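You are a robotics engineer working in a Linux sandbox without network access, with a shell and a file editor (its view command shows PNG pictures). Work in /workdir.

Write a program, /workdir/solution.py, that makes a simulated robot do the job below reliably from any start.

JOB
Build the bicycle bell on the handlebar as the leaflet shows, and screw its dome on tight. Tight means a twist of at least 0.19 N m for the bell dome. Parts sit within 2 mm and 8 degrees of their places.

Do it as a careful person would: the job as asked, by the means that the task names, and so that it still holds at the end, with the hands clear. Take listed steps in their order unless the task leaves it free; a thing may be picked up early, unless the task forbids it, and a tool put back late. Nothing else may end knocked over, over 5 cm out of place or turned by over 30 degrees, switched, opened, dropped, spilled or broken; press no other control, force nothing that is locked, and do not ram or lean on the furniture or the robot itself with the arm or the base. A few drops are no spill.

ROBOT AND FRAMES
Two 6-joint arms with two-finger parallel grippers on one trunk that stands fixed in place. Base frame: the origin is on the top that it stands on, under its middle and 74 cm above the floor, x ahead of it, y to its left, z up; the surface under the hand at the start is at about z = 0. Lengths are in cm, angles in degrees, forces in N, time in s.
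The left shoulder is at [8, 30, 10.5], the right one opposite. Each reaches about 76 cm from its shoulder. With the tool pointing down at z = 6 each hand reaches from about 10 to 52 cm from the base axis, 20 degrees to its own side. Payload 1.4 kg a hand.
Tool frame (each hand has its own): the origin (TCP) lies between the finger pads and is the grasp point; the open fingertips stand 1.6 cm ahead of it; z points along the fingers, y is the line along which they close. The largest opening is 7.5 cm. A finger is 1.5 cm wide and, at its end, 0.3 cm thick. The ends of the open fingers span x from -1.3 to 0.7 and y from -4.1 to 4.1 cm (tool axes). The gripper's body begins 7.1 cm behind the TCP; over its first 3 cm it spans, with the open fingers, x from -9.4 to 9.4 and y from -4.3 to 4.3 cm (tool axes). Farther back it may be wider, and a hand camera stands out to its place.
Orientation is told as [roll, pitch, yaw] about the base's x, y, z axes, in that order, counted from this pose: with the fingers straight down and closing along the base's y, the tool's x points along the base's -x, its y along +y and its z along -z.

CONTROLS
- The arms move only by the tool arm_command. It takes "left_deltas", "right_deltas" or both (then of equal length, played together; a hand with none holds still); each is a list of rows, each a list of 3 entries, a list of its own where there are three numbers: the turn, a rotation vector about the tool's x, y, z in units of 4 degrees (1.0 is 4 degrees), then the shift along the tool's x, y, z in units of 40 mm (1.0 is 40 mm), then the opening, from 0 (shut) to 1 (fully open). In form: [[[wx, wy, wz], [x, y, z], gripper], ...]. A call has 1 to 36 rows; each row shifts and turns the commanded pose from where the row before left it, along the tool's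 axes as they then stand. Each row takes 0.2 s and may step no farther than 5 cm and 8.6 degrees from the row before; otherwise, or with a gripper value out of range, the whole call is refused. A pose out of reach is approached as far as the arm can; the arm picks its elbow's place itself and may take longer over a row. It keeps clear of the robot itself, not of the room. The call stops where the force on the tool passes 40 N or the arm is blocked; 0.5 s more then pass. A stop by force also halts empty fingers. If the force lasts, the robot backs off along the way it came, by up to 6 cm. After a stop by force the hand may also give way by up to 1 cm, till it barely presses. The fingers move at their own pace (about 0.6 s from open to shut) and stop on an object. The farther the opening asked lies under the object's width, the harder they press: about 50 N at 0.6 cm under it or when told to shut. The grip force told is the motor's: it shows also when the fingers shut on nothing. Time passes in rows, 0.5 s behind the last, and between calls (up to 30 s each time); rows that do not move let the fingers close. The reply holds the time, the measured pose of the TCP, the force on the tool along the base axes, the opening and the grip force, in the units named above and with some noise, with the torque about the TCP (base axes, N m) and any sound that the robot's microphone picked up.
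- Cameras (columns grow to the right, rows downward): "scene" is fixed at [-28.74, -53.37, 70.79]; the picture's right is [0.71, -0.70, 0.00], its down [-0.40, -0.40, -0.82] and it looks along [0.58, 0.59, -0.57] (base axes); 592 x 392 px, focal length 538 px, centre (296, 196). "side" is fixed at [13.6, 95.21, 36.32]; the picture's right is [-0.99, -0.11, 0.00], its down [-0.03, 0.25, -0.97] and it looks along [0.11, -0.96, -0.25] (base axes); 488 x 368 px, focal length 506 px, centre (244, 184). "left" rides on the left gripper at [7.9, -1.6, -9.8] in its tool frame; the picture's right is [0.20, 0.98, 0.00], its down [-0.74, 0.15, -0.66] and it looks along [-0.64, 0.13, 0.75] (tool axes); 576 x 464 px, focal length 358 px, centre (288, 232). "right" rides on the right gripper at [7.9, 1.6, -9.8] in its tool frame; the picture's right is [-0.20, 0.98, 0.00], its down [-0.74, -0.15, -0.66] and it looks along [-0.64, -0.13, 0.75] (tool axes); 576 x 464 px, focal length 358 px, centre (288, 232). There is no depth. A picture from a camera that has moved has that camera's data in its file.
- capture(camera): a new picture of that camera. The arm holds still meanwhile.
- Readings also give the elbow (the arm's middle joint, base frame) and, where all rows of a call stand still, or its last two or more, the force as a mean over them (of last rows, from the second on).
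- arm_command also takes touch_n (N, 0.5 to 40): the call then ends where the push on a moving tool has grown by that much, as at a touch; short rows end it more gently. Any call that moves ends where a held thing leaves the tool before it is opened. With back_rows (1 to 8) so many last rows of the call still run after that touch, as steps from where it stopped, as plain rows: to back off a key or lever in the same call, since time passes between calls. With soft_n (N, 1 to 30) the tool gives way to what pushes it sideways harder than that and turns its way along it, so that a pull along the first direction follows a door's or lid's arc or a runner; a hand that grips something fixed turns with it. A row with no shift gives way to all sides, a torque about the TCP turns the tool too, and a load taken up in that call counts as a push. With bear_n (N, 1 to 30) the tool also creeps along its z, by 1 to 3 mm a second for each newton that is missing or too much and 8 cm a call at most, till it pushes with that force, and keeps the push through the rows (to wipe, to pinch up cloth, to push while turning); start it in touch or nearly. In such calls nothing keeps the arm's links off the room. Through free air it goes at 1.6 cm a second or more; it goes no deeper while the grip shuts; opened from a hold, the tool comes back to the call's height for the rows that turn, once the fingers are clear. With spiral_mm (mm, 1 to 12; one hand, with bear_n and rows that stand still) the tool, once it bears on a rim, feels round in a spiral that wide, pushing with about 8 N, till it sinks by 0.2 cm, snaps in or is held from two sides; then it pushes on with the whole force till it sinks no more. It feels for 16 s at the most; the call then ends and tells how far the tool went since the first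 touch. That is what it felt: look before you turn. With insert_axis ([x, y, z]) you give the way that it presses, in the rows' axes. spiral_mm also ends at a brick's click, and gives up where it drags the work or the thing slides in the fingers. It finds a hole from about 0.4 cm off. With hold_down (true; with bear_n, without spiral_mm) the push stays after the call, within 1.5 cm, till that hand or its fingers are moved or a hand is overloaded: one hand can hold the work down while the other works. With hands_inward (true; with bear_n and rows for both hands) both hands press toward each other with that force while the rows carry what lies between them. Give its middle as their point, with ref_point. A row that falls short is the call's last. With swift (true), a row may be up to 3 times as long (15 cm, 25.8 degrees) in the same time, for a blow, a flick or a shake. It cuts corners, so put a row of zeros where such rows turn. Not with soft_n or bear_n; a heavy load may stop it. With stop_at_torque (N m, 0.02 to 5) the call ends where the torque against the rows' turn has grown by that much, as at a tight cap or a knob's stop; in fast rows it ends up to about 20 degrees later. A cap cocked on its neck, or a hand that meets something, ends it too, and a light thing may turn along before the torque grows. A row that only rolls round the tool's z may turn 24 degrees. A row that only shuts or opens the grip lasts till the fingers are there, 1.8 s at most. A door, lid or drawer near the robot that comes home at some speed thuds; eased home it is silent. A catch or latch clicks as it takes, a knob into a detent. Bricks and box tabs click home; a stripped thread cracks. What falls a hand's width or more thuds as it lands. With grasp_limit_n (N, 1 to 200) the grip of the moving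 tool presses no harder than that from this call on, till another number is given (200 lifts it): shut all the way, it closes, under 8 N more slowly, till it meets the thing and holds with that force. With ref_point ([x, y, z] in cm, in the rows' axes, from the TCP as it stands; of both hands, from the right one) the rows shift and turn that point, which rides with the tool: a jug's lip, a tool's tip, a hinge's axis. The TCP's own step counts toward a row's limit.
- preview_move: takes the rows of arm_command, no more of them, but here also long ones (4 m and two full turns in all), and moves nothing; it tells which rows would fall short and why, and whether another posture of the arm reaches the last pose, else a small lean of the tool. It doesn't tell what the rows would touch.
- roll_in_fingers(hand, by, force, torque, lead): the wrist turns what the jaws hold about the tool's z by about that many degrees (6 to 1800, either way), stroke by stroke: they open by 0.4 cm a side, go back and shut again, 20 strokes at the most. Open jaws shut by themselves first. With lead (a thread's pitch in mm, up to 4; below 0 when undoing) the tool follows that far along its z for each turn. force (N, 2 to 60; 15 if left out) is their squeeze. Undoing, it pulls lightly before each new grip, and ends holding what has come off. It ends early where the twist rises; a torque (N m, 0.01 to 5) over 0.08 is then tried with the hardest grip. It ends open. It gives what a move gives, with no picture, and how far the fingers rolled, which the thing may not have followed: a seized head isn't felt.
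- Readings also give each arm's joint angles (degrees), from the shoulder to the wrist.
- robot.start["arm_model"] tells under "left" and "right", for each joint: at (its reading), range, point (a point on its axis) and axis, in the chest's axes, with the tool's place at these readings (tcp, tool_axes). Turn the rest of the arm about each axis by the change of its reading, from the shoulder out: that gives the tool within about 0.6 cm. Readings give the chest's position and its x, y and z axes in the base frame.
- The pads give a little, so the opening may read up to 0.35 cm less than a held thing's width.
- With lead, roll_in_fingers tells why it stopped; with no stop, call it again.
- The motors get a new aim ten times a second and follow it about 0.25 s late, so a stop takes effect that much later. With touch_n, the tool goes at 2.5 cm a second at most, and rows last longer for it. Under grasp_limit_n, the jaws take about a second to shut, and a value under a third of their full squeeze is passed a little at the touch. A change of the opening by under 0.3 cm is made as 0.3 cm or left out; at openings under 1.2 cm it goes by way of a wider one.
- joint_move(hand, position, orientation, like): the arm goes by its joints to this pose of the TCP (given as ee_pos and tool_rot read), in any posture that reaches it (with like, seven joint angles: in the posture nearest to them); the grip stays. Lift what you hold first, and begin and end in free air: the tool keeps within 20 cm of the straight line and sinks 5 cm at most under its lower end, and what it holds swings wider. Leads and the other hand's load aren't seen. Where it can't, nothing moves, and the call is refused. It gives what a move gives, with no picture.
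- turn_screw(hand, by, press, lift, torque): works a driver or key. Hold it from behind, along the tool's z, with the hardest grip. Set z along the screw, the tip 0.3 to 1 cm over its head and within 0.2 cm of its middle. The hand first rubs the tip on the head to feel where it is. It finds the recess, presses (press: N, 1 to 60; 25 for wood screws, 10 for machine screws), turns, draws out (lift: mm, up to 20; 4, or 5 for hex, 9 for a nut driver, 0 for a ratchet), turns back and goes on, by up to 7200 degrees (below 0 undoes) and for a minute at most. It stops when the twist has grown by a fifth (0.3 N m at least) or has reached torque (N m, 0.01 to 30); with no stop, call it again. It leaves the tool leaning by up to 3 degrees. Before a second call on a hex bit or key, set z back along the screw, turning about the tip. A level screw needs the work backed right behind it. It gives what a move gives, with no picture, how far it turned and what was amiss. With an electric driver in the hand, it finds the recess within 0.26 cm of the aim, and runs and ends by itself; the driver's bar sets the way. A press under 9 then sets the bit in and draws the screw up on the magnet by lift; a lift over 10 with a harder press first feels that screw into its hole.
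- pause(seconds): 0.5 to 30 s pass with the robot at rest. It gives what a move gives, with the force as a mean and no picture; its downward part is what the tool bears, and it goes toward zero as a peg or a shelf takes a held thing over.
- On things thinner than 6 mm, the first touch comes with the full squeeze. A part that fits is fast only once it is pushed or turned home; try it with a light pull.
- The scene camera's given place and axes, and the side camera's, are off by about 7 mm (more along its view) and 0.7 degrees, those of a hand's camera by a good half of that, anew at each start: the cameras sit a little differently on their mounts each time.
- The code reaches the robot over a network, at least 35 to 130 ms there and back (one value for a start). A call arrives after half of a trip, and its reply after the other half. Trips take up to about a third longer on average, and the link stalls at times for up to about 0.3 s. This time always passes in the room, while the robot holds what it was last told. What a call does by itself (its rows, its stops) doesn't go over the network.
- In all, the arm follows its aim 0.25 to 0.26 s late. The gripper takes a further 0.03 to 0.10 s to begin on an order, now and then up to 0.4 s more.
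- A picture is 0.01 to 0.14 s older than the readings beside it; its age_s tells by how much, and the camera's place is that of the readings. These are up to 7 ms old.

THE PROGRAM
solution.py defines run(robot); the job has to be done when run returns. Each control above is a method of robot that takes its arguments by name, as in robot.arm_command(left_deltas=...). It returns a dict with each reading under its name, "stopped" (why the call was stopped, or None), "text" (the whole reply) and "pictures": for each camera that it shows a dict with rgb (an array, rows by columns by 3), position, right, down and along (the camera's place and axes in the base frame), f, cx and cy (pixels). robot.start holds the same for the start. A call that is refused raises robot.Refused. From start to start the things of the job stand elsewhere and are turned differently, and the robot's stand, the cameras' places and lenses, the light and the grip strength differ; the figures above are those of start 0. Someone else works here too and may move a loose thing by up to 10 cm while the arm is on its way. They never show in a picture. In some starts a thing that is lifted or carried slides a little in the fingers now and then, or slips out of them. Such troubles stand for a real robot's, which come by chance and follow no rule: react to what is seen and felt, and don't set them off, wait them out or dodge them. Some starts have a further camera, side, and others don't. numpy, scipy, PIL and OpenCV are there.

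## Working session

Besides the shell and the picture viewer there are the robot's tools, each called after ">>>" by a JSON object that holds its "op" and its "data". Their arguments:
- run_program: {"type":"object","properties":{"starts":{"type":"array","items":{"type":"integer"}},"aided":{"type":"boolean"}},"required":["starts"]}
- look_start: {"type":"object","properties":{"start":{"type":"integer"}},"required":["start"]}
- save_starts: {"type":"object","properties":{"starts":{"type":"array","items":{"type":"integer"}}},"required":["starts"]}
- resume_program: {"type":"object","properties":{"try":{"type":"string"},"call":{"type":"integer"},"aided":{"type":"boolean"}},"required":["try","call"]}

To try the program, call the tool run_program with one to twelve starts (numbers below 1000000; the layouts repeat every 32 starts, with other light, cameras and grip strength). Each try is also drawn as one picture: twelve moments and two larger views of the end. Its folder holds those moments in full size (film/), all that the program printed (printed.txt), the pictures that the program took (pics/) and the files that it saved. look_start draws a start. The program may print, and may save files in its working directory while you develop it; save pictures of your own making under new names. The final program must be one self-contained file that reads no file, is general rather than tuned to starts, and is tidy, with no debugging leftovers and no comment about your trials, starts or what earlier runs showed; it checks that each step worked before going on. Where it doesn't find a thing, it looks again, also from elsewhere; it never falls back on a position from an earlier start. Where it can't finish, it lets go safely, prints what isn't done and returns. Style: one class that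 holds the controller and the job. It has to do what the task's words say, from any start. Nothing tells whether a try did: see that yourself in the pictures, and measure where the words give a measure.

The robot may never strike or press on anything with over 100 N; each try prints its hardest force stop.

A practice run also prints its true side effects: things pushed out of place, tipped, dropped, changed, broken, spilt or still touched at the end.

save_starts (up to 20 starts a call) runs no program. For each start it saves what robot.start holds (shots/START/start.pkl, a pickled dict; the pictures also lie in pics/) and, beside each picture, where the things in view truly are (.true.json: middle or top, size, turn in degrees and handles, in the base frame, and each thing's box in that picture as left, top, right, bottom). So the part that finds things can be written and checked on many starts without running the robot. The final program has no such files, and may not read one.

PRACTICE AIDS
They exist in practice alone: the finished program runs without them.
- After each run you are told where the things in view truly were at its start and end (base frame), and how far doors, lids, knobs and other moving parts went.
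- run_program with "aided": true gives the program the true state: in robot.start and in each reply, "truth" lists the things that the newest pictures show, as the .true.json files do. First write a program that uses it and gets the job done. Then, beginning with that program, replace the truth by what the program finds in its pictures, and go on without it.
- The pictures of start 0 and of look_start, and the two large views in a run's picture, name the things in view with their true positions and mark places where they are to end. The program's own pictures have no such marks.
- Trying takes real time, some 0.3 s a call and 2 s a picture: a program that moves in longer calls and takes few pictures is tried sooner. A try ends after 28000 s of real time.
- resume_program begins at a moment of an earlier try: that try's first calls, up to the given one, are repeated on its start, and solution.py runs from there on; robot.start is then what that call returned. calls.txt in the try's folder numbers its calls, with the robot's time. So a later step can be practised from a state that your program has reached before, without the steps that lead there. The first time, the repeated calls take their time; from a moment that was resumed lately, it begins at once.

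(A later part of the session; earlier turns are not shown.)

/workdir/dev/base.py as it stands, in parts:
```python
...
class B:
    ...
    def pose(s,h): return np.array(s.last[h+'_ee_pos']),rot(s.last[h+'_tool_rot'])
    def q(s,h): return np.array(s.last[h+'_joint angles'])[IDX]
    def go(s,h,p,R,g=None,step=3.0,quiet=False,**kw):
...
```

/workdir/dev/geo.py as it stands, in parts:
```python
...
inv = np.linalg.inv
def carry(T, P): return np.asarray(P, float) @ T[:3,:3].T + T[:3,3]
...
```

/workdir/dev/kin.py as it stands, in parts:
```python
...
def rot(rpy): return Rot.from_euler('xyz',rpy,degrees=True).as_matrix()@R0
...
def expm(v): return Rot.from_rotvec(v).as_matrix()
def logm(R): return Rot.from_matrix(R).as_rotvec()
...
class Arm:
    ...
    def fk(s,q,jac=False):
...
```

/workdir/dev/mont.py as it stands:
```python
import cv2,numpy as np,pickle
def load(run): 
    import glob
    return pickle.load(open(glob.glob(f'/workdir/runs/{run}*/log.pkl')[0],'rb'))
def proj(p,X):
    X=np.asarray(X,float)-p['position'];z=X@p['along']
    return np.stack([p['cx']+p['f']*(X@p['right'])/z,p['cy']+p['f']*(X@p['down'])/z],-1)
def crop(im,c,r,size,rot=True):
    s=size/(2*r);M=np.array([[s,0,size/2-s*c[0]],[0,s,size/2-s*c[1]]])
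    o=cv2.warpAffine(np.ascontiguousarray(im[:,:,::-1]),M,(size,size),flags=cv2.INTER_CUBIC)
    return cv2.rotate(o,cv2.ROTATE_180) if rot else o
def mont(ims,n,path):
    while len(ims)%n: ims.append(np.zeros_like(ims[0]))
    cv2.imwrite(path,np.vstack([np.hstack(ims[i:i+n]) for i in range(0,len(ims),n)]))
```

View /workdir/v/a.png

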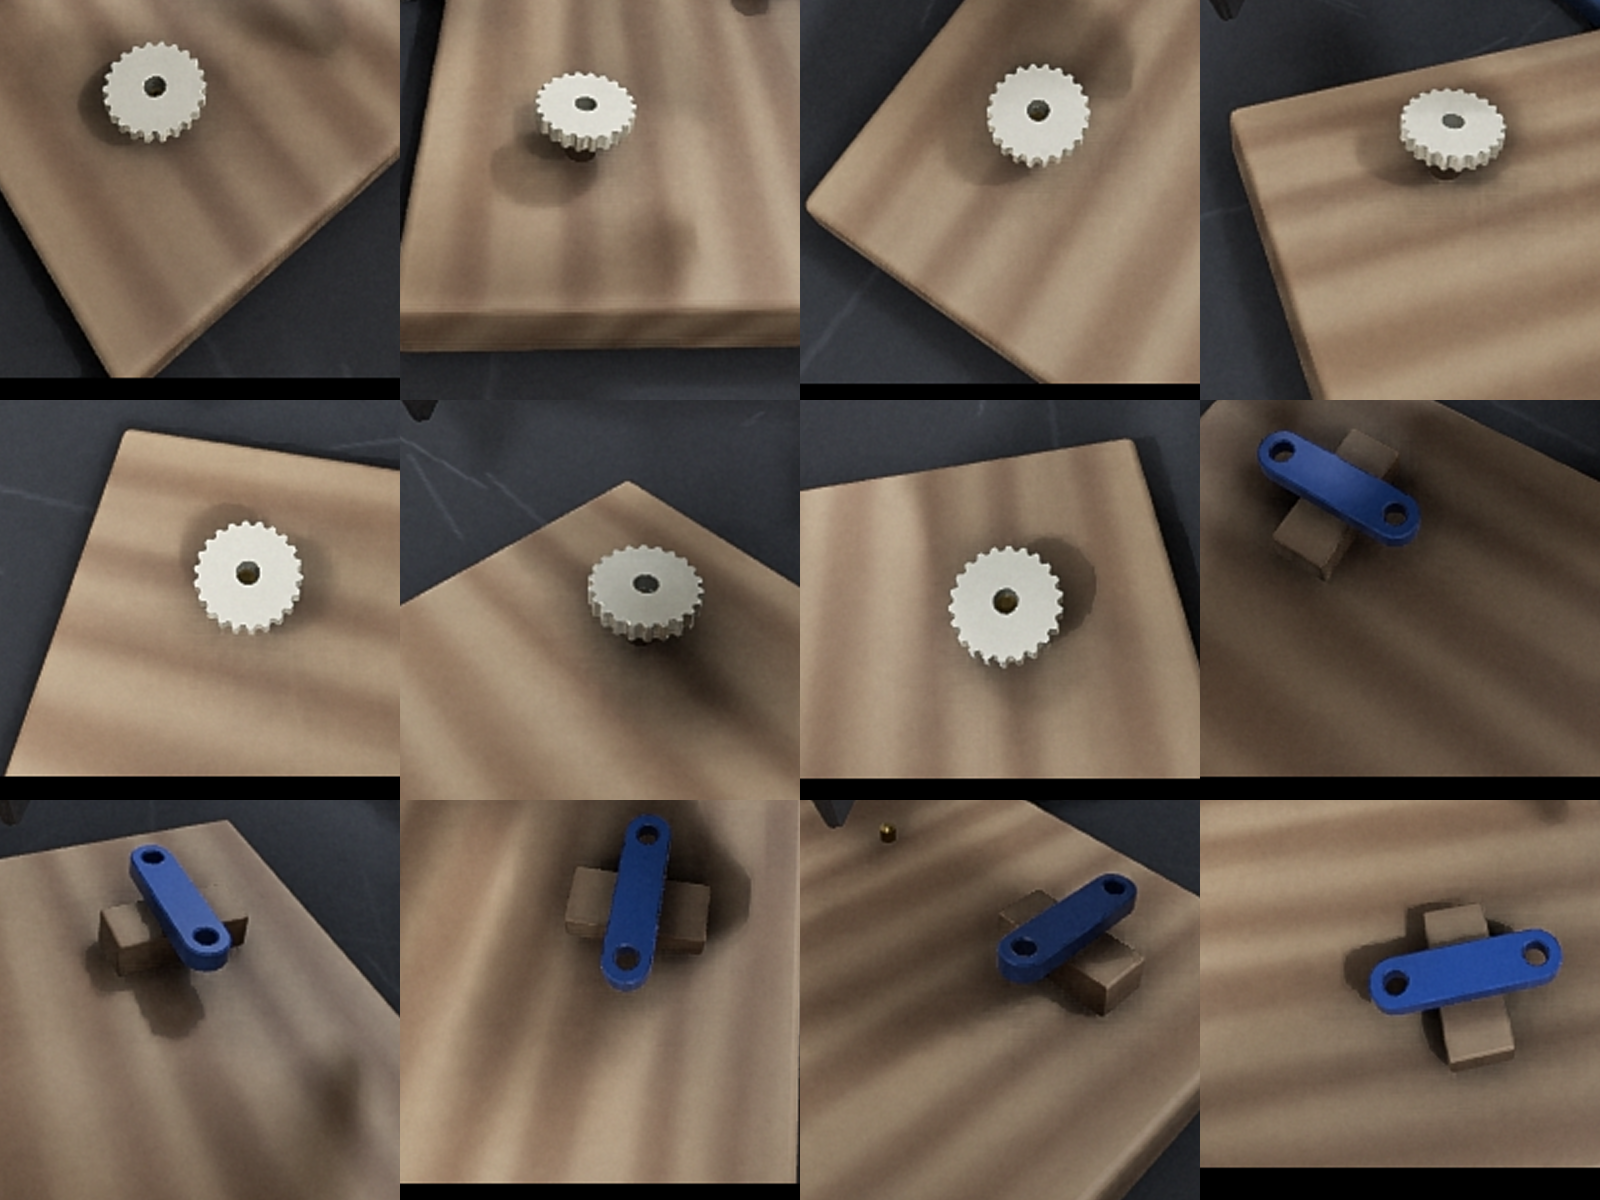

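```bash
cd /workdir; cat > solution.py <<'E'
import sys;sys.path.insert(0,'/workdir/dev')
from base import *
np.set_printoptions(linewidth=200,suppress=True,precision=2)
def run(robot):
    b=B(robot);h='right';A=b.arm[h]
    b.go('left',[24,34,14],rot([0,0,0]),quiet=True)
    P=np.array([28.6,-6.5,13.]);R=rot([0,0,90])
    b.go(h,P,R,quiet=True);b.go(h,P,R)
    rng=np.random.default_rng(0)
    def err(p):
        pm,Rm=b.pose(h);return np.r_[(pm-p)*10,np.degrees(logm(Rm@R.T))]
    def path(pts):
        rows=[];p0,R0_=np.zeros(3),np.eye(3)
        for d,w in pts:
            Rn=expm(np.radians(w));rows.append([list(np.degrees(logm(R.T@R0_.T@Rn@R))/4),list((R0_@R).T@(np.array(d)-p0)/4),1]);p0,R0_=np.array(d),Rn
        b.last=robot.arm_command(right_deltas=rows)
    J=A.fk(b.q(h),True)[2]
    def jd(dq): v=J@np.radians(dq);return v[:3],np.degrees(v[3:])
    print('J',J)
    print('plain integrator')
    for t in range(4):
        p=P+rng.uniform(-.3,.3,3)
        for k in range(4): b.go(h,p,R,quiet=True);print(t,k,err(p))
    for name,seq in (('return',[1,1,1,.6,.3,.1,0]),('return fast',[1,1,1,0]),('degauss',[1,1,-.7,-.7,.5,.5,-.35,-.35,.22,.22,-.12,-.12,0])):
        print(name)
        d,w=jd(np.array([1.,-1,1,1.5,1.5,3])*(1 if name!='degauss' else .6));print(d,w)
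        path([(d*s,w*s) for s in seq])
        for t in range(5):
            p=P+rng.uniform(-.3,.3,3)
            for k in range(3):
                e=err(p);path([(d*s-e[:3]/10,w*s-e[3:]) for s in seq]);print(t,k,err(p),b.last['right_force'],b.last['time_s'])
E
```

```text
(no output)
```

>>> {"op": "run_program", "data": {"starts": [0], "aided": true}}

```text
start 0: the program ran to its end; ended at 124 s after 67 calls; force stops 0; side effects: none; picture: runs/009_start0/film.png
truly, at the start (base frame, cm): thumb lever middle [39.3, -10.0, 0.7], turned 24.0 degrees; gear middle [24.2, 14.8, 2.0], turned -93.0 degrees; bridge middle [18.1, 7.6, 2.2], turned -93.0 degrees; striker middle [23.6, 0.9, 0.7], turned -114.0 degrees; bell dome middle [22.8, -19.9, 1.3], turned 95.0 degrees; bell leaflet middle [50.1, 27.8, 13.3], turned -89.0 degrees; bell parts board middle [21.0, 10.9, 1.1], turned -93.0 degrees
truly, at the end (base frame, cm): thumb lever middle [39.3, -10.0, 0.7], turned 24.0 degrees; gear middle [24.2, 14.8, 2.0], turned -93.0 degrees; bridge middle [18.1, 7.6, 2.2], turned -93.0 degrees; striker middle [23.6, 0.9, 0.7], turned -114.0 degrees; bell dome middle [22.8, -19.9, 1.3], turned 95.0 degrees; bell parts board middle [21.0, 10.9, 1.1], turned -93.0 degrees; bell leaflet middle [50.1, 27.8, 13.3], turned -89.0 degrees
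 [ 0.7  -1.34  0.03 -0.1   0.1  -0.  ] [-0.6, -1.0, -1.0] 38.2
3 0 [-1.45  0.48  0.82 -0.1  -0.1  -0.2 ] [-1.0, 0.3, -0.3] 40.1
3 1 [ 0.15  0.18 -0.58  0.2   0.1   0.  ] [-0.9, 0.1, -0.6] 42.1
3 2 [ 0.35 -0.62 -0.48 -0.2   0.2   0.2 ] [-0.5, -1.6, -1.2] 44.1
4 0 [ 0.21  0.4   0.62 -0.   -0.3  -0.1 ] [-0.9, 0.2, -0.5] 46.1
4 1 [0.31 0.9  0.22 0.1  0.   0.1 ] [-0.4, -0.1, -0.2] 48.1
4 2 [-0.29 -0.8  -0.28 -0.1  -0.    0.2 ] [-1.3, 0.5, -0.8] 50.0
return fast
[-0.97 -0.7   0.32] [-2.13 -0.24 -1.99]
0 0 [-0.79 -0.71  1.2  -0.1  -0.2   0.1 ] [-0.3, 0.0, -0.5] 52.9
0 1 [-0.59  0.99  0.1   0.1   0.2   0.1 ] [-2.4, -2.7, -0.5] 54.4
0 2 [ 0.11 -0.61  0.6  -0.2  -0.2  -0.4 ] [-0.7, -0.9, -0.5] 55.8
1 0 [-0.33  0.47 -0.31 -0.    0.2   0.2 ] [-0.1, -0.2, -0.4] 57.2
1 1 [ 1.07  0.77  0.59  0.1  -0.1  -0.2 ] [-0.6, -0.4, -1.7] 58.6
1 2 [ 0.37 -0.93 -0.91  0.1   0.2   0.2 ] [0.8, 1.2, -0.2] 60.2
2 0 [-0.63  0.95 -0.76 -0.1  -0.2   0.  ] [0.2, 0.6, 0.5] 61.5
2 1 [ 0.57  0.95  0.94 -0.    0.1   0.1 ] [0.6, 2.1, 1.9] 62.9
2 2 [-0.33 -0.35 -0.96  0.   -0.1   0.1 ] [-1.4, -1.4, -1.2] 64.3
3 0 [ 0.18 -0.54  1.1  -0.   -0.1   0.  ] [-1.2, -0.7, -1.1] 65.7
3 1 [-1.42 -0.24 -0.3   0.    0.3  -0.1 ] [-0.6, 0.5, 0.0] 67.1
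3 2 [ 0.88  0.66  0.8  -0.   -0.1  -0.1 ] [-1.6, -0.7, 0.4] 68.5
4 0 [-0.05  0.37 -1.03  0.1   0.1  -0.1 ] [-1.4, 0.0, -0.2] 69.8
4 1 [ 0.25  0.27  0.87  0.   -0.2   0.1 ] [1.8, 2.6, 0.8] 71.3
4 2 [ 1.55  0.07  0.27  0.   -0.2   0.1 ] [0.7, 0.7, 1.0] 72.7
degauss
[-0.58 -0.42  0.19] [-1.28 -0.15 -1.19]
0 0 [-0.17  1.07 -0.25  0.1   0.    0.2 ] [-0.4, -1.0, -1.0] 79.0
0 1 [ 0.13 -0.43  0.45 -0.   -0.2   0.  ] [-0.5, -0.9, -0.5] 82.2
0 2 [-0.07 -0.13  0.15 -0.1   0.   -0.1 ] [0.4, 1.1, 0.2] 85.4
1 0 [-0.14 -0.06 -0.44  0.1  -0.    0.  ] [0.4, 0.1, -0.2] 88.6
1 1 [ 0.06 -0.46  0.26 -0.1  -0.    0.1 ] [-0.1, -0.3, 0.9] 91.8
1 2 [ 0.96  1.34  0.76  0.2  -0.1   0.1 ] [0.0, 0.5, -0.6] 95.0
2 0 [-1.6  -0.3  -0.12 -0.2   0.   -0.2 ] [1.0, 0.4, -0.8] 98.2
2 1 [ 0.2  -0.2  -1.42 -0.3   0.4   0.4 ] [-1.3, -2.0, -2.5] 101.5
2 2 [ 0.9   1.3   1.38  0.5  -0.5  -0.2 ] [1.1, -0.6, 0.5] 104.7
3 0 [ 0.16 -1.76  0.15 -0.1   0.1  -0.  ] [0.6, -1.2, -0.9] 107.9
3 1 [-0.74 -0.26 -0.85 -0.2   0.1  -0.1 ] [-0.1, -1.0, -1.2] 111.1
3 2 [-0.24  0.24 -0.35  0.1  -0.   -0.2 ] [-0.5, -0.2, -0.8] 114.3
4 0 [ 0.38  0.9  -0.6   0.    0.    0.6 ] [0.7, 0.9, 0.0] 117.5
4 1 [ 0.78 -0.5  -0.7  -0.1   0.1  -0.1 ] [-0.5, -1.1, -0.3] 120.6
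4 2 [ 0.18  0.6  -0.2   0.2  -0.1  -0.3 ] [0.2, -0.4, 0.0] 123.8
```

```bash
cd /workdir; cat $(ls -d runs/* | tail -1)/printed.txt
```

```text
go [28.6 -6.5 13. ] [ 0.  0. 90.] -> [28.57, -6.53, 12.97] [0.3, 0.4, 89.8] None [-0.4, -0.6, -0.8] 7.49 5.7 []
J [[-23.47   1.55 -14.09 -15.1   12.94  -4.4 ]
 [ 22.55   1.92 -17.4  -18.65 -10.44   0.02]
 [  0.   -30.43 -21.53   3.65   2.76   0.02]
 [  0.    -0.78  -0.78  -0.78  -0.63  -0.01]
 [  0.     0.63   0.63   0.63  -0.78  -0.01]
 [  1.     0.    -0.    -0.     0.01  -1.  ]]
plain integrator
0 0 [ 0.38  0.08 -0.95 -0.1   0.3  -0.  ]
0 1 [-0.42  0.08 -0.75 -0.2   0.2   0.2 ]
0 2 [ 0.08 -0.32 -0.75 -0.2   0.2   0.1 ]
0 3 [ 0.18  0.38  0.95  0.3  -0.2   0.1 ]
1 0 [ 1.1  -0.78 -1.58  0.   -0.5   0.1 ]
1 1 [ 0.1   0.22  1.32  0.2  -0.5  -0.  ]
1 2 [-1.2  -0.38  0.62  0.    0.    0.  ]
1 3 [ 0.1  -0.18 -0.08  0.    0.1  -0.1 ]
2 0 [-0.74  1.32  0.74  0.    0.1  -0.1 ]
2 1 [-0.04  0.22 -0.16 -0.1   0.2  -0.2 ]
2 2 [-0.14  0.12 -0.46 -0.2   0.2   0.2 ]
2 3 [-0.34 -0.58 -1.16 -0.1   0.1   0.2 ]
3 0 [-1.81 -0.6   2.08  0.    0.    0.1 ]
3 1 [ 1.19  0.7   1.08  0.5  -0.4  -0.2 ]
3 2 [-0.11 -0.2  -0.82  0.1  -0.   -0.1 ]
3 3 [ 0.19 -0.3  -0.72  0.1  -0.   -0.2 ]
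return
[-0.97 -0.7   0.32] [-2.13 -0.24 -1.99]
0 0 [-0.54 -0.7   0.12 -0.4   0.   -0.3 ] [-0.8, -1.3, 0.2] 22.3
0 1 [ 1.06  1.3  -0.08  0.5  -0.2   0.1 ] [0.6, 0.4, -0.2] 24.3
0 2 [-1.54 -1.1  -0.18 -0.4   0.1  -0.  ] [-0.6, -0.6, -0.5] 26.3
1 0 [ 1.15  0.02 -0.25 -0.   -0.1  -0.2 ] [-1.0, -0.1, -0.9] 28.3
1 1 [-0.15  0.32  0.15  0.2   0.    0.2 ] [0.5, 0.7, 0.1] 30.2
1 2 [ 0.55 -0.68  0.65  0.    0.   -0.1 ] [-0.4, 0.6, 0.0] 32.2
2 0 [ 0.    1.16  0.23 -0.2  -0.    0.1 ] [-2.3, -2.0, 0.1] 34.2
2 1 [ 0.2  -0.44 -0.17  0.2   0.1  -0.1 ] [0.2, 0.8, 0.6] 36.2
2 2 [ 0.7  -1.34  0.03 -0.1   0.1  -0.  ] [-0.6, -1.0, -1.0] 38.2
3 0 [-1.45  0.48  0.82 -0.1  -0.1  -0.2 ] [-1.0, 0.3, -0.3] 40.1
3 1 [ 0.15  0.18 -0.58  0.2   0.1   0.  ] [-0.9, 0.1, -0.6] 42.1
3 2 [ 0.35 -0.62 -0.48 -0.2   0.2   0.2 ] [-0.5, -1.6, -1.2] 44.1
4 0 [ 0.21  0.4   0.62 -0.   -0.3  -0.1 ] [-0.9, 0.2, -0.5] 46.1
4 1 [0.31 0.9  0.22 0.1  0.   0.1 ] [-0.4, -0.1, -0.2] 48.1
4 2 [-0.29 -0.8  -0.28 -0.1  -0.    0.2 ] [-1.3, 0.5, -0.8] 50.0
return fast
[-0.97 -0.7   0.32] [-2.13 -0.24 -1.99]
0 0 [-0.79 -0.71  1.2  -0.1  -0.2   0.1 ] [-0.3, 0.0, -0.5] 52.9
0 1 [-0.59  0.99  0.1   0.1   0.2   0.1 ] [-2.4, -2.7, -0.5] 54.4
0 2 [ 0.11 -0.61  0.6  -0.2  -0.2  -0.4 ] [-0.7, -0.9, -0.5] 55.8
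1 0 [-0.33  0.47 -0.31 -0.    0.2   0.2 ] [-0.1, -0.2, -0.4] 57.2
1 1 [ 1.07  0.77  0.59  0.1  -0.1  -0.2 ] [-0.6, -0.4, -1.7] 58.6
1 2 [ 0.37 -0.93 -0.91  0.1   0.2   0.2 ] [0.8, 1.2, -0.2] 60.2
2 0 [-0.63  0.95 -0.76 -0.1  -0.2   0.  ] [0.2, 0.6, 0.5] 61.5
2 1 [ 0.57  0.95  0.94 -0.    0.1   0.1 ] [0.6, 2.1, 1.9] 62.9
2 2 [-0.33 -0.35 -0.96  0.   -0.1   0.1 ] [-1.4, -1.4, -1.2] 64.3
3 0 [ 0.18 -0.54  1.1  -0.   -0.1   0.  ] [-1.2, -0.7, -1.1] 65.7
3 1 [-1.42 -0.24 -0.3   0.    0.3  -0.1 ] [-0.6, 0.5, 0.0] 67.1
3 2 [ 0.88  0.66  0.8  -0.   -0.1  -0.1 ] [-1.6, -0.7, 0.4] 68.5
4 0 [-0.05  0.37 -1.03  0.1   0.1  -0.1 ] [-1.4, 0.0, -0.2] 69.8
4 1 [ 0.25  0.27  0.87  0.   -0.2   0.1 ] [1.8, 2.6, 0.8] 71.3
4 2 [ 1.55  0.07  0.27  0.   -0.2   0.1 ] [0.7, 0.7, 1.0] 72.7
degauss
[-0.58 -0.42  0.19] [-1.28 -0.15 -1.19]
0 0 [-0.17  1.07 -0.25  0.1   0.    0.2 ] [-0.4, -1.0, -1.0] 79.0
0 1 [ 0.13 -0.43  0.45 -0.   -0.2   0.  ] [-0.5, -0.9, -0.5] 82.2
0 2 [-0.07 -0.13  0.15 -0.1   0.   -0.1 ] [0.4, 1.1, 0.2] 85.4
1 0 [-0.14 -0.06 -0.44  0.1  -0.    0.  ] [0.4, 0.1, -0.2] 88.6
1 1 [ 0.06 -0.46  0.26 -0.1  -0.    0.1 ] [-0.1, -0.3, 0.9] 91.8
1 2 [ 0.96  1.34  0.76  0.2  -0.1   0.1 ] [0.0, 0.5, -0.6] 95.0
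2 0 [-1.6  -0.3  -0.12 -0.2   0.   -0.2 ] [1.0, 0.4, -0.8] 98.2
2 1 [ 0.2  -0.2  -1.42 -0.3   0.4   0.4 ] [-1.3, -2.0, -2.5] 101.5
2 2 [ 0.9   1.3   1.38  0.5  -0.5  -0.2 ] [1.1, -0.6, 0.5] 104.7
3 0 [ 0.16 -1.76  0.15 -0.1   0.1  -0.  ] [0.6, -1.2, -0.9] 107.9
3 1 [-0.74 -0.26 -0.85 -0.2   0.1  -0.1 ] [-0.1, -1.0, -1.2] 111.1
3 2 [-0.24  0.24 -0.35  0.1  -0.   -0.2 ] [-0.5, -0.2, -0.8] 114.3
4 0 [ 0.38  0.9  -0.6   0.    0.    0.6 ] [0.7, 0.9, 0.0] 117.5
4 1 [ 0.78 -0.5  -0.7  -0.1   0.1  -0.1 ] [-0.5, -1.1, -0.3] 120.6
4 2 [ 0.18  0.6  -0.2   0.2  -0.1  -0.3 ] [0.2, -0.4, 0.0] 123.8
```

```bash
cd /workdir/dev; python - <<'E'
from mont import *
ims=[]
c=np.array([23.6,.9,.7])
for run in('005','006','007'):
  for l in load(run):
    p=l['pic'];u=proj(p,c);z=(c-p['position'])@p['along']
    if z>0 and 40<u[0]<540 and 30<u[1]<300 and np.linalg.norm(c-p['position'])<27: ims.append((np.linalg.norm(c-p['position']),crop(p['rgb'],u,4.2*p['f']/z,320)))
print(len(ims),[round(i[0]) for i in ims])
ims=[i[1] for i in ims]
ims=ims[::max(1,len(ims)//10)][:10]
while len(ims)%5: ims.append(np.zeros_like(ims[0]))
c=np.array([22.8,-19.9,1.3])
for l in load('006')[21:26]:
    p=l['pic'];u=proj(p,c);z=(c-p['position'])@p['along'];ims.append(crop(p['rgb'],u,4.2*p['f']/z,320))
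mont(ims,5,'/workdir/v/a.png')
E
```

```text
25 [25, 21, 26, 26, 22, 26, 22, 23, 26, 23, 23, 19, 19, 22, 19, 19, 21, 21, 21, 21, 21, 21, 21, 21, 21]
```

View /workdir/v/a.png

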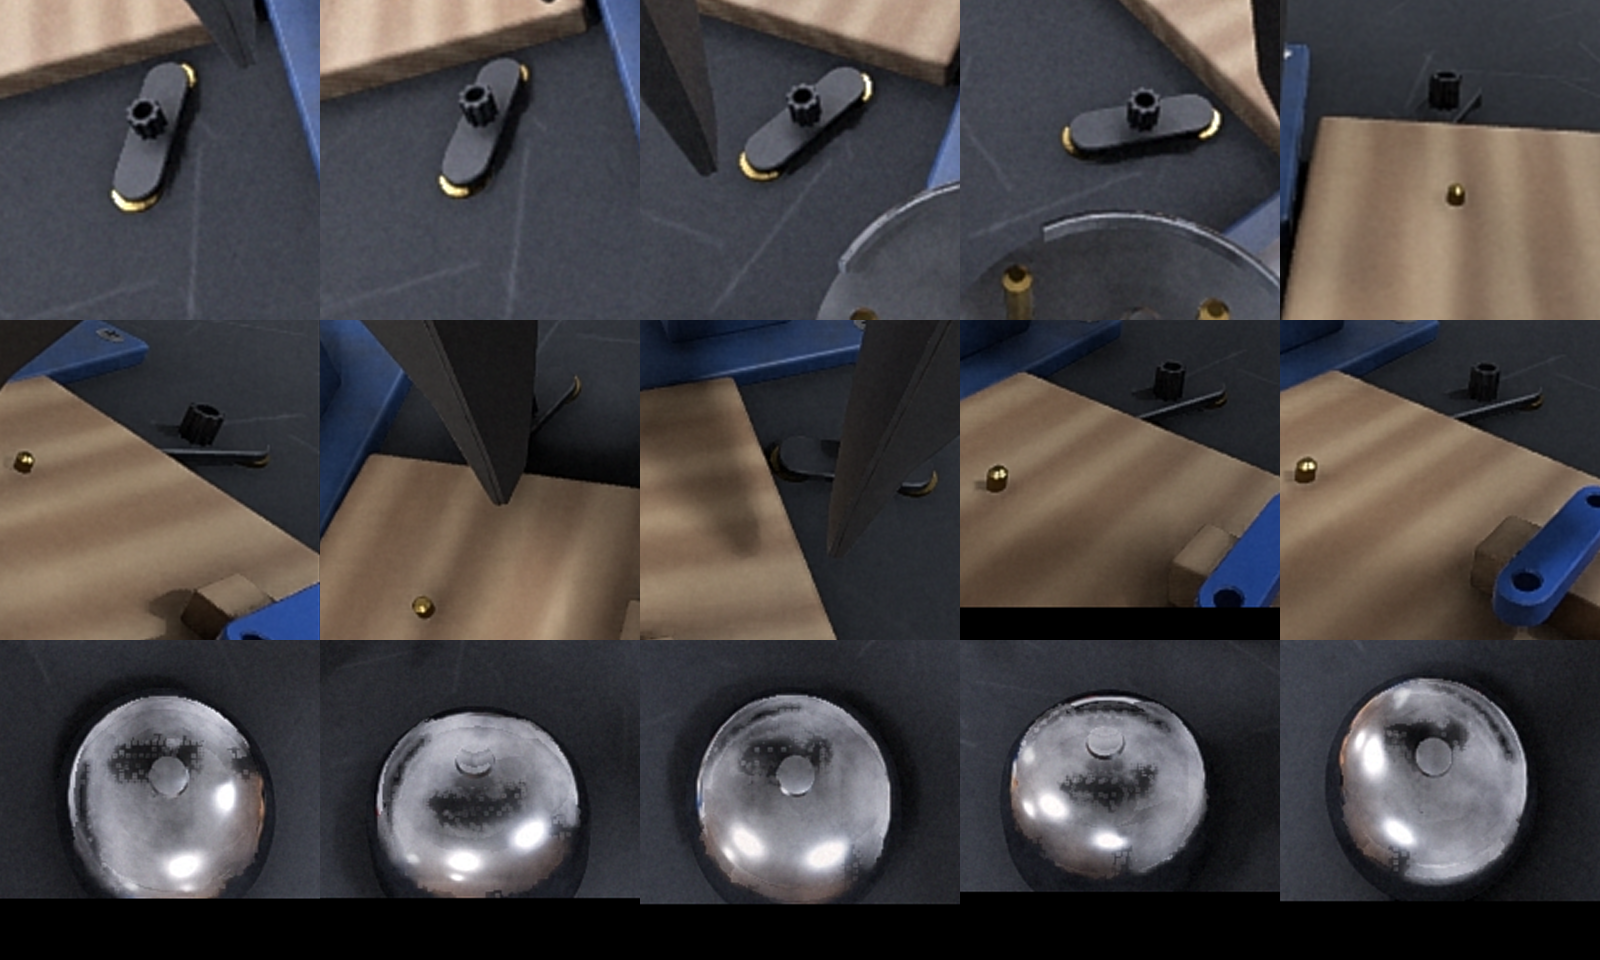

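```bash
cd /workdir/dev; cat > truth.py <<'E'
import json,glob,pickle,numpy as np
def truth(s):
    seen={}
    for f in glob.glob(f'/workdir/shots/{s%32}/pics/*.true.json'):
        d=json.load(open(f))
        for t in (d if isinstance(d,list) else d['things']): seen[t['name']]=t
    return {k:seen[n] for k,n in dict(lever='thumb lever',gear='gear',bridge='bridge',striker='striker',dome='bell dome',leaflet='bell leaflet',board='bell parts board').items() if n in seen}
def start(s): return pickle.load(open(f'/workdir/shots/{s}/start.pkl','rb'))
E
python - <<'E'
from truth import *
from geo import *
from mont import *
ims=[]
for s in range(32):
    T=truth(s);l=T['leaflet'];M=pose([0,0,l['yaw']],l['centre'][:2]+[0]);st=start(s)
    d={n:np.round(carry(inv(M),t['centre'])[:2]+[0,9.65],0).astype(int).tolist() for n,t in T.items() if n not in('leaflet','board','bridge')}
    print(s,l['centre'][:2],l['yaw'],l['size'],d,np.round(st['left_ee_pos']),np.round(st['right_ee_pos']))
    if s in(0,3,13,19,25,30):
        p=st['pictures']['scene'];im=np.ascontiguousarray(p['rgb'][:,:,::-1])
        B=carry(M,[(x,y,z) for z in(0,26.5) for x,y in((-21,-9.65),(21,-9.65),(21,9.65),(-21,9.65))]);u=proj(p,B).astype(np.int32)
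        cv2.polylines(im,[u[:4],u[4:]],True,(0,255,0))
        ims.append(cv2.resize(im,(592,392)))
mont(ims,3,'/workdir/v/a.png')
E
```

```text
0 [50.1, 27.8] -89.0 [42.0, 19.3, 26.5] {'lever': [38, -2], 'gear': [13, -16], 'striker': [26, -17], 'dome': [47, -18]} [40. 30. 12.] [ 40. -30.  12.]
1 [54.9, 12.2] -86.0 [42.0, 19.3, 26.5] {'lever': [-12, -32], 'gear': [-13, -9], 'striker': [-22, -12], 'dome': [39, -25]} [40. 30. 11.] [ 40. -30.  12.]
2 [56.9, 21.8] -78.0 [42.0, 19.3, 26.5] {'lever': [23, -31], 'gear': [-6, -24], 'striker': [26, -17], 'dome': [46, -24]} [40. 30. 11.] [ 40. -30.  12.]
3 [55.7, 8.5] -77.0 [42.0, 19.3, 26.5] {'lever': [17, -33], 'gear': [-6, -9], 'striker': [-17, -23], 'dome': [33, -17]} [40. 30. 11.] [ 40. -30.  12.]
4 [57.3, 19.1] -102.0 [42.0, 19.3, 26.5] {'lever': [31, -18], 'gear': [6, -21], 'striker': [-4, -11], 'dome': [54, 2]} [40. 30. 11.] [ 40. -30.  12.]
5 [53.1, 2.4] -95.0 [42.0, 19.3, 26.5] {'lever': [-18, -19], 'gear': [-9, -23], 'striker': [11, -27], 'dome': [38, -19]} [40. 30. 10.] [ 40. -30.  12.]
6 [53.7, 10.8] -81.0 [42.0, 19.3, 26.5] {'lever': [-2, -26], 'striker': [15, -23], 'dome': [37, -1]} [40. 30. 12.] [ 39. -30.  12.]
7 [58.5, 21.7] -83.0 [42.0, 19.3, 26.5] {'lever': [-7, -26], 'gear': [-3, -18], 'striker': [30, -26], 'dome': [52, -25]} [40. 30. 11.] [ 40. -30.  12.]
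8 [57.6, 22.7] -101.0 [42.0, 19.3, 26.5] {'lever': [41, -16], 'gear': [3, -21], 'striker': [20, -15], 'dome': [48, -24]} [40. 30. 11.] [ 40. -30.  12.]
9 [56.4, 11.0] -74.0 [42.0, 19.3, 26.5] {'lever': [7, -12], 'gear': [-16, -23], 'striker': [-24, -27], 'dome': [1, -29]} [40. 30. 12.] [ 40. -30.  13.]
10 [47.4, 24.2] -89.0 [42.0, 19.3, 26.5] {'lever': [7, -28], 'gear': [3, -13], 'striker': [-4, -8], 'dome': [40, -3]} [39. 22. 14.] [ 40. -30.  12.]
11 [59.4, 13.8] -94.0 [42.0, 19.3, 26.5] {'lever': [8, -28], 'gear': [-11, -11], 'striker': [-20, -13], 'dome': [37, -19]} [40. 30. 11.] [ 40. -30.  12.]
12 [62.1, 14.8] -88.0 [42.0, 19.3, 26.5] {'lever': [14, -11], 'gear': [-5, -31], 'striker': [-11, -11], 'dome': [35, -34]} [40. 30. 11.] [ 40. -30.  12.]
13 [69.2, 7.3] -139.0 [42.0, 19.3, 26.5] {'lever': [-1, -32], 'gear': [0, -14], 'striker': [16, -7], 'dome': [47, -31]} [40. 30. 11.] [ 39. -22.  12.]
14 [61.8, 8.5] -88.0 [42.0, 19.3, 26.5] {'lever': [0, -12], 'gear': [-15, -20], 'striker': [7, -27], 'dome': [22, -31]} [40. 30. 11.] [ 40. -30.  12.]
15 [54.3, 6.4] -100.0 [42.0, 19.3, 26.5] {'lever': [6, -10], 'gear': [-6, -13], 'striker': [31, -21], 'dome': [21, -23]} [40. 30. 11.] [ 40. -30.  12.]
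16 [53.3, 10.2] -93.0 [42.0, 19.3, 26.5] {'lever': [11, -21], 'gear': [-2, -20], 'striker': [-6, -9], 'dome': [33, -16]} [40. 30. 12.] [ 40. -30.  13.]
17 [59.4, 2.9] -83.0 [42.0, 19.3, 26.5] {'lever': [-1, -32], 'gear': [-21, -15], 'striker': [14, -27], 'dome': [28, -10]} [40. 30. 11.] [ 40. -30.  12.]
18 [59.2, 6.2] -81.0 [42.0, 19.3, 26.5] {'lever': [-25, -6], 'gear': [-22, -15], 'striker': [0, -12], 'dome': [28, -10]} [39. 30. 11.] [ 40. -30.  12.]
19 [70.1, 6.3] -141.0 [42.0, 19.3, 26.5] {'lever': [34, -22], 'gear': [0, -19], 'striker': [-6, -27], 'dome': [43, -33]} [40. 30. 11.] [ 39. -22.  12.]
20 [54.0, 25.8] -96.0 [42.0, 19.3, 26.5] {'lever': [26, -5], 'gear': [9, -16], 'striker': [29, -16], 'dome': [62, 0]} [40. 30. 11.] [ 40. -30.  12.]
21 [49.9, 12.6] -86.0 [42.0, 19.3, 26.5] {'lever': [-1, -20], 'gear': [-16, -7], 'striker': [-14, -21], 'dome': [18, -14]} [31. 30. 12.] [ 40. -30.  12.]
22 [59.2, 12.5] -96.0 [42.0, 19.3, 26.5] {'lever': [8, -28], 'gear': [-7, -16], 'striker': [4, -6], 'dome': [42, -18]} [40. 30. 11.] [ 40. -30.  12.]
23 [54.3, 10.0] -92.0 [42.0, 19.3, 26.5] {'lever': [13, -10], 'gear': [1, -23], 'striker': [23, -5], 'dome': [42, -9]} [40. 30. 11.] [ 40. -30.  12.]
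24 [48.0, 7.8] -102.0 [42.0, 19.3, 26.5] {'lever': [19, -15], 'gear': [-1, -21], 'dome': [30, -17]} [40. 30. 11.] [ 40. -30.  12.]
25 [48.7, 5.4] -92.0 [42.0, 19.3, 26.5] {'lever': [-4, -24], 'gear': [-5, -11], 'striker': [-10, -5], 'dome': [55, -15]} [39. 30. 14.] [ 40. -30.  12.]
26 [51.7, 11.5] -86.0 [42.0, 19.3, 26.5] {'lever': [-9, -15], 'gear': [-3, -18], 'striker': [23, -23], 'dome': [44, -24]} [40. 30. 11.] [ 40. -30.  12.]
27 [56.6, 11.6] -84.0 [42.0, 19.3, 26.5] {'lever': [18, -32], 'gear': [-8, -27], 'striker': [21, -25], 'dome': [34, -11]} [40. 30. 11.] [ 40. -30.  12.]
28 [55.7, 23.8] -96.0 [42.0, 19.3, 26.5] {'lever': [24, -7], 'gear': [2, -13], 'striker': [22, -24], 'dome': [55, -5]} [39. 30. 12.] [ 40. -30.  12.]
29 [54.5, -0.5] -83.0 [42.0, 19.3, 26.5] {'lever': [24, -22], 'gear': [-16, -11], 'striker': [-23, -17], 'dome': [14, -23]} [40. 30. 11.] [ 40. -30.  12.]
30 [50.7, 9.2] -89.0 [42.0, 19.3, 26.5] {'lever': [-11, -9], 'gear': [-1, -7], 'striker': [4, -23], 'dome': [41, -16]} [40. 30. 11.] [ 40. -30.  12.]
31 [55.5, 20.5] -77.0 [42.0, 19.3, 26.5] {'lever': [-17, -19], 'gear': [-5, -12], 'striker': [26, -12], 'dome': [28, -28]} [40. 30. 11.] [ 40. -30.  12.]
```

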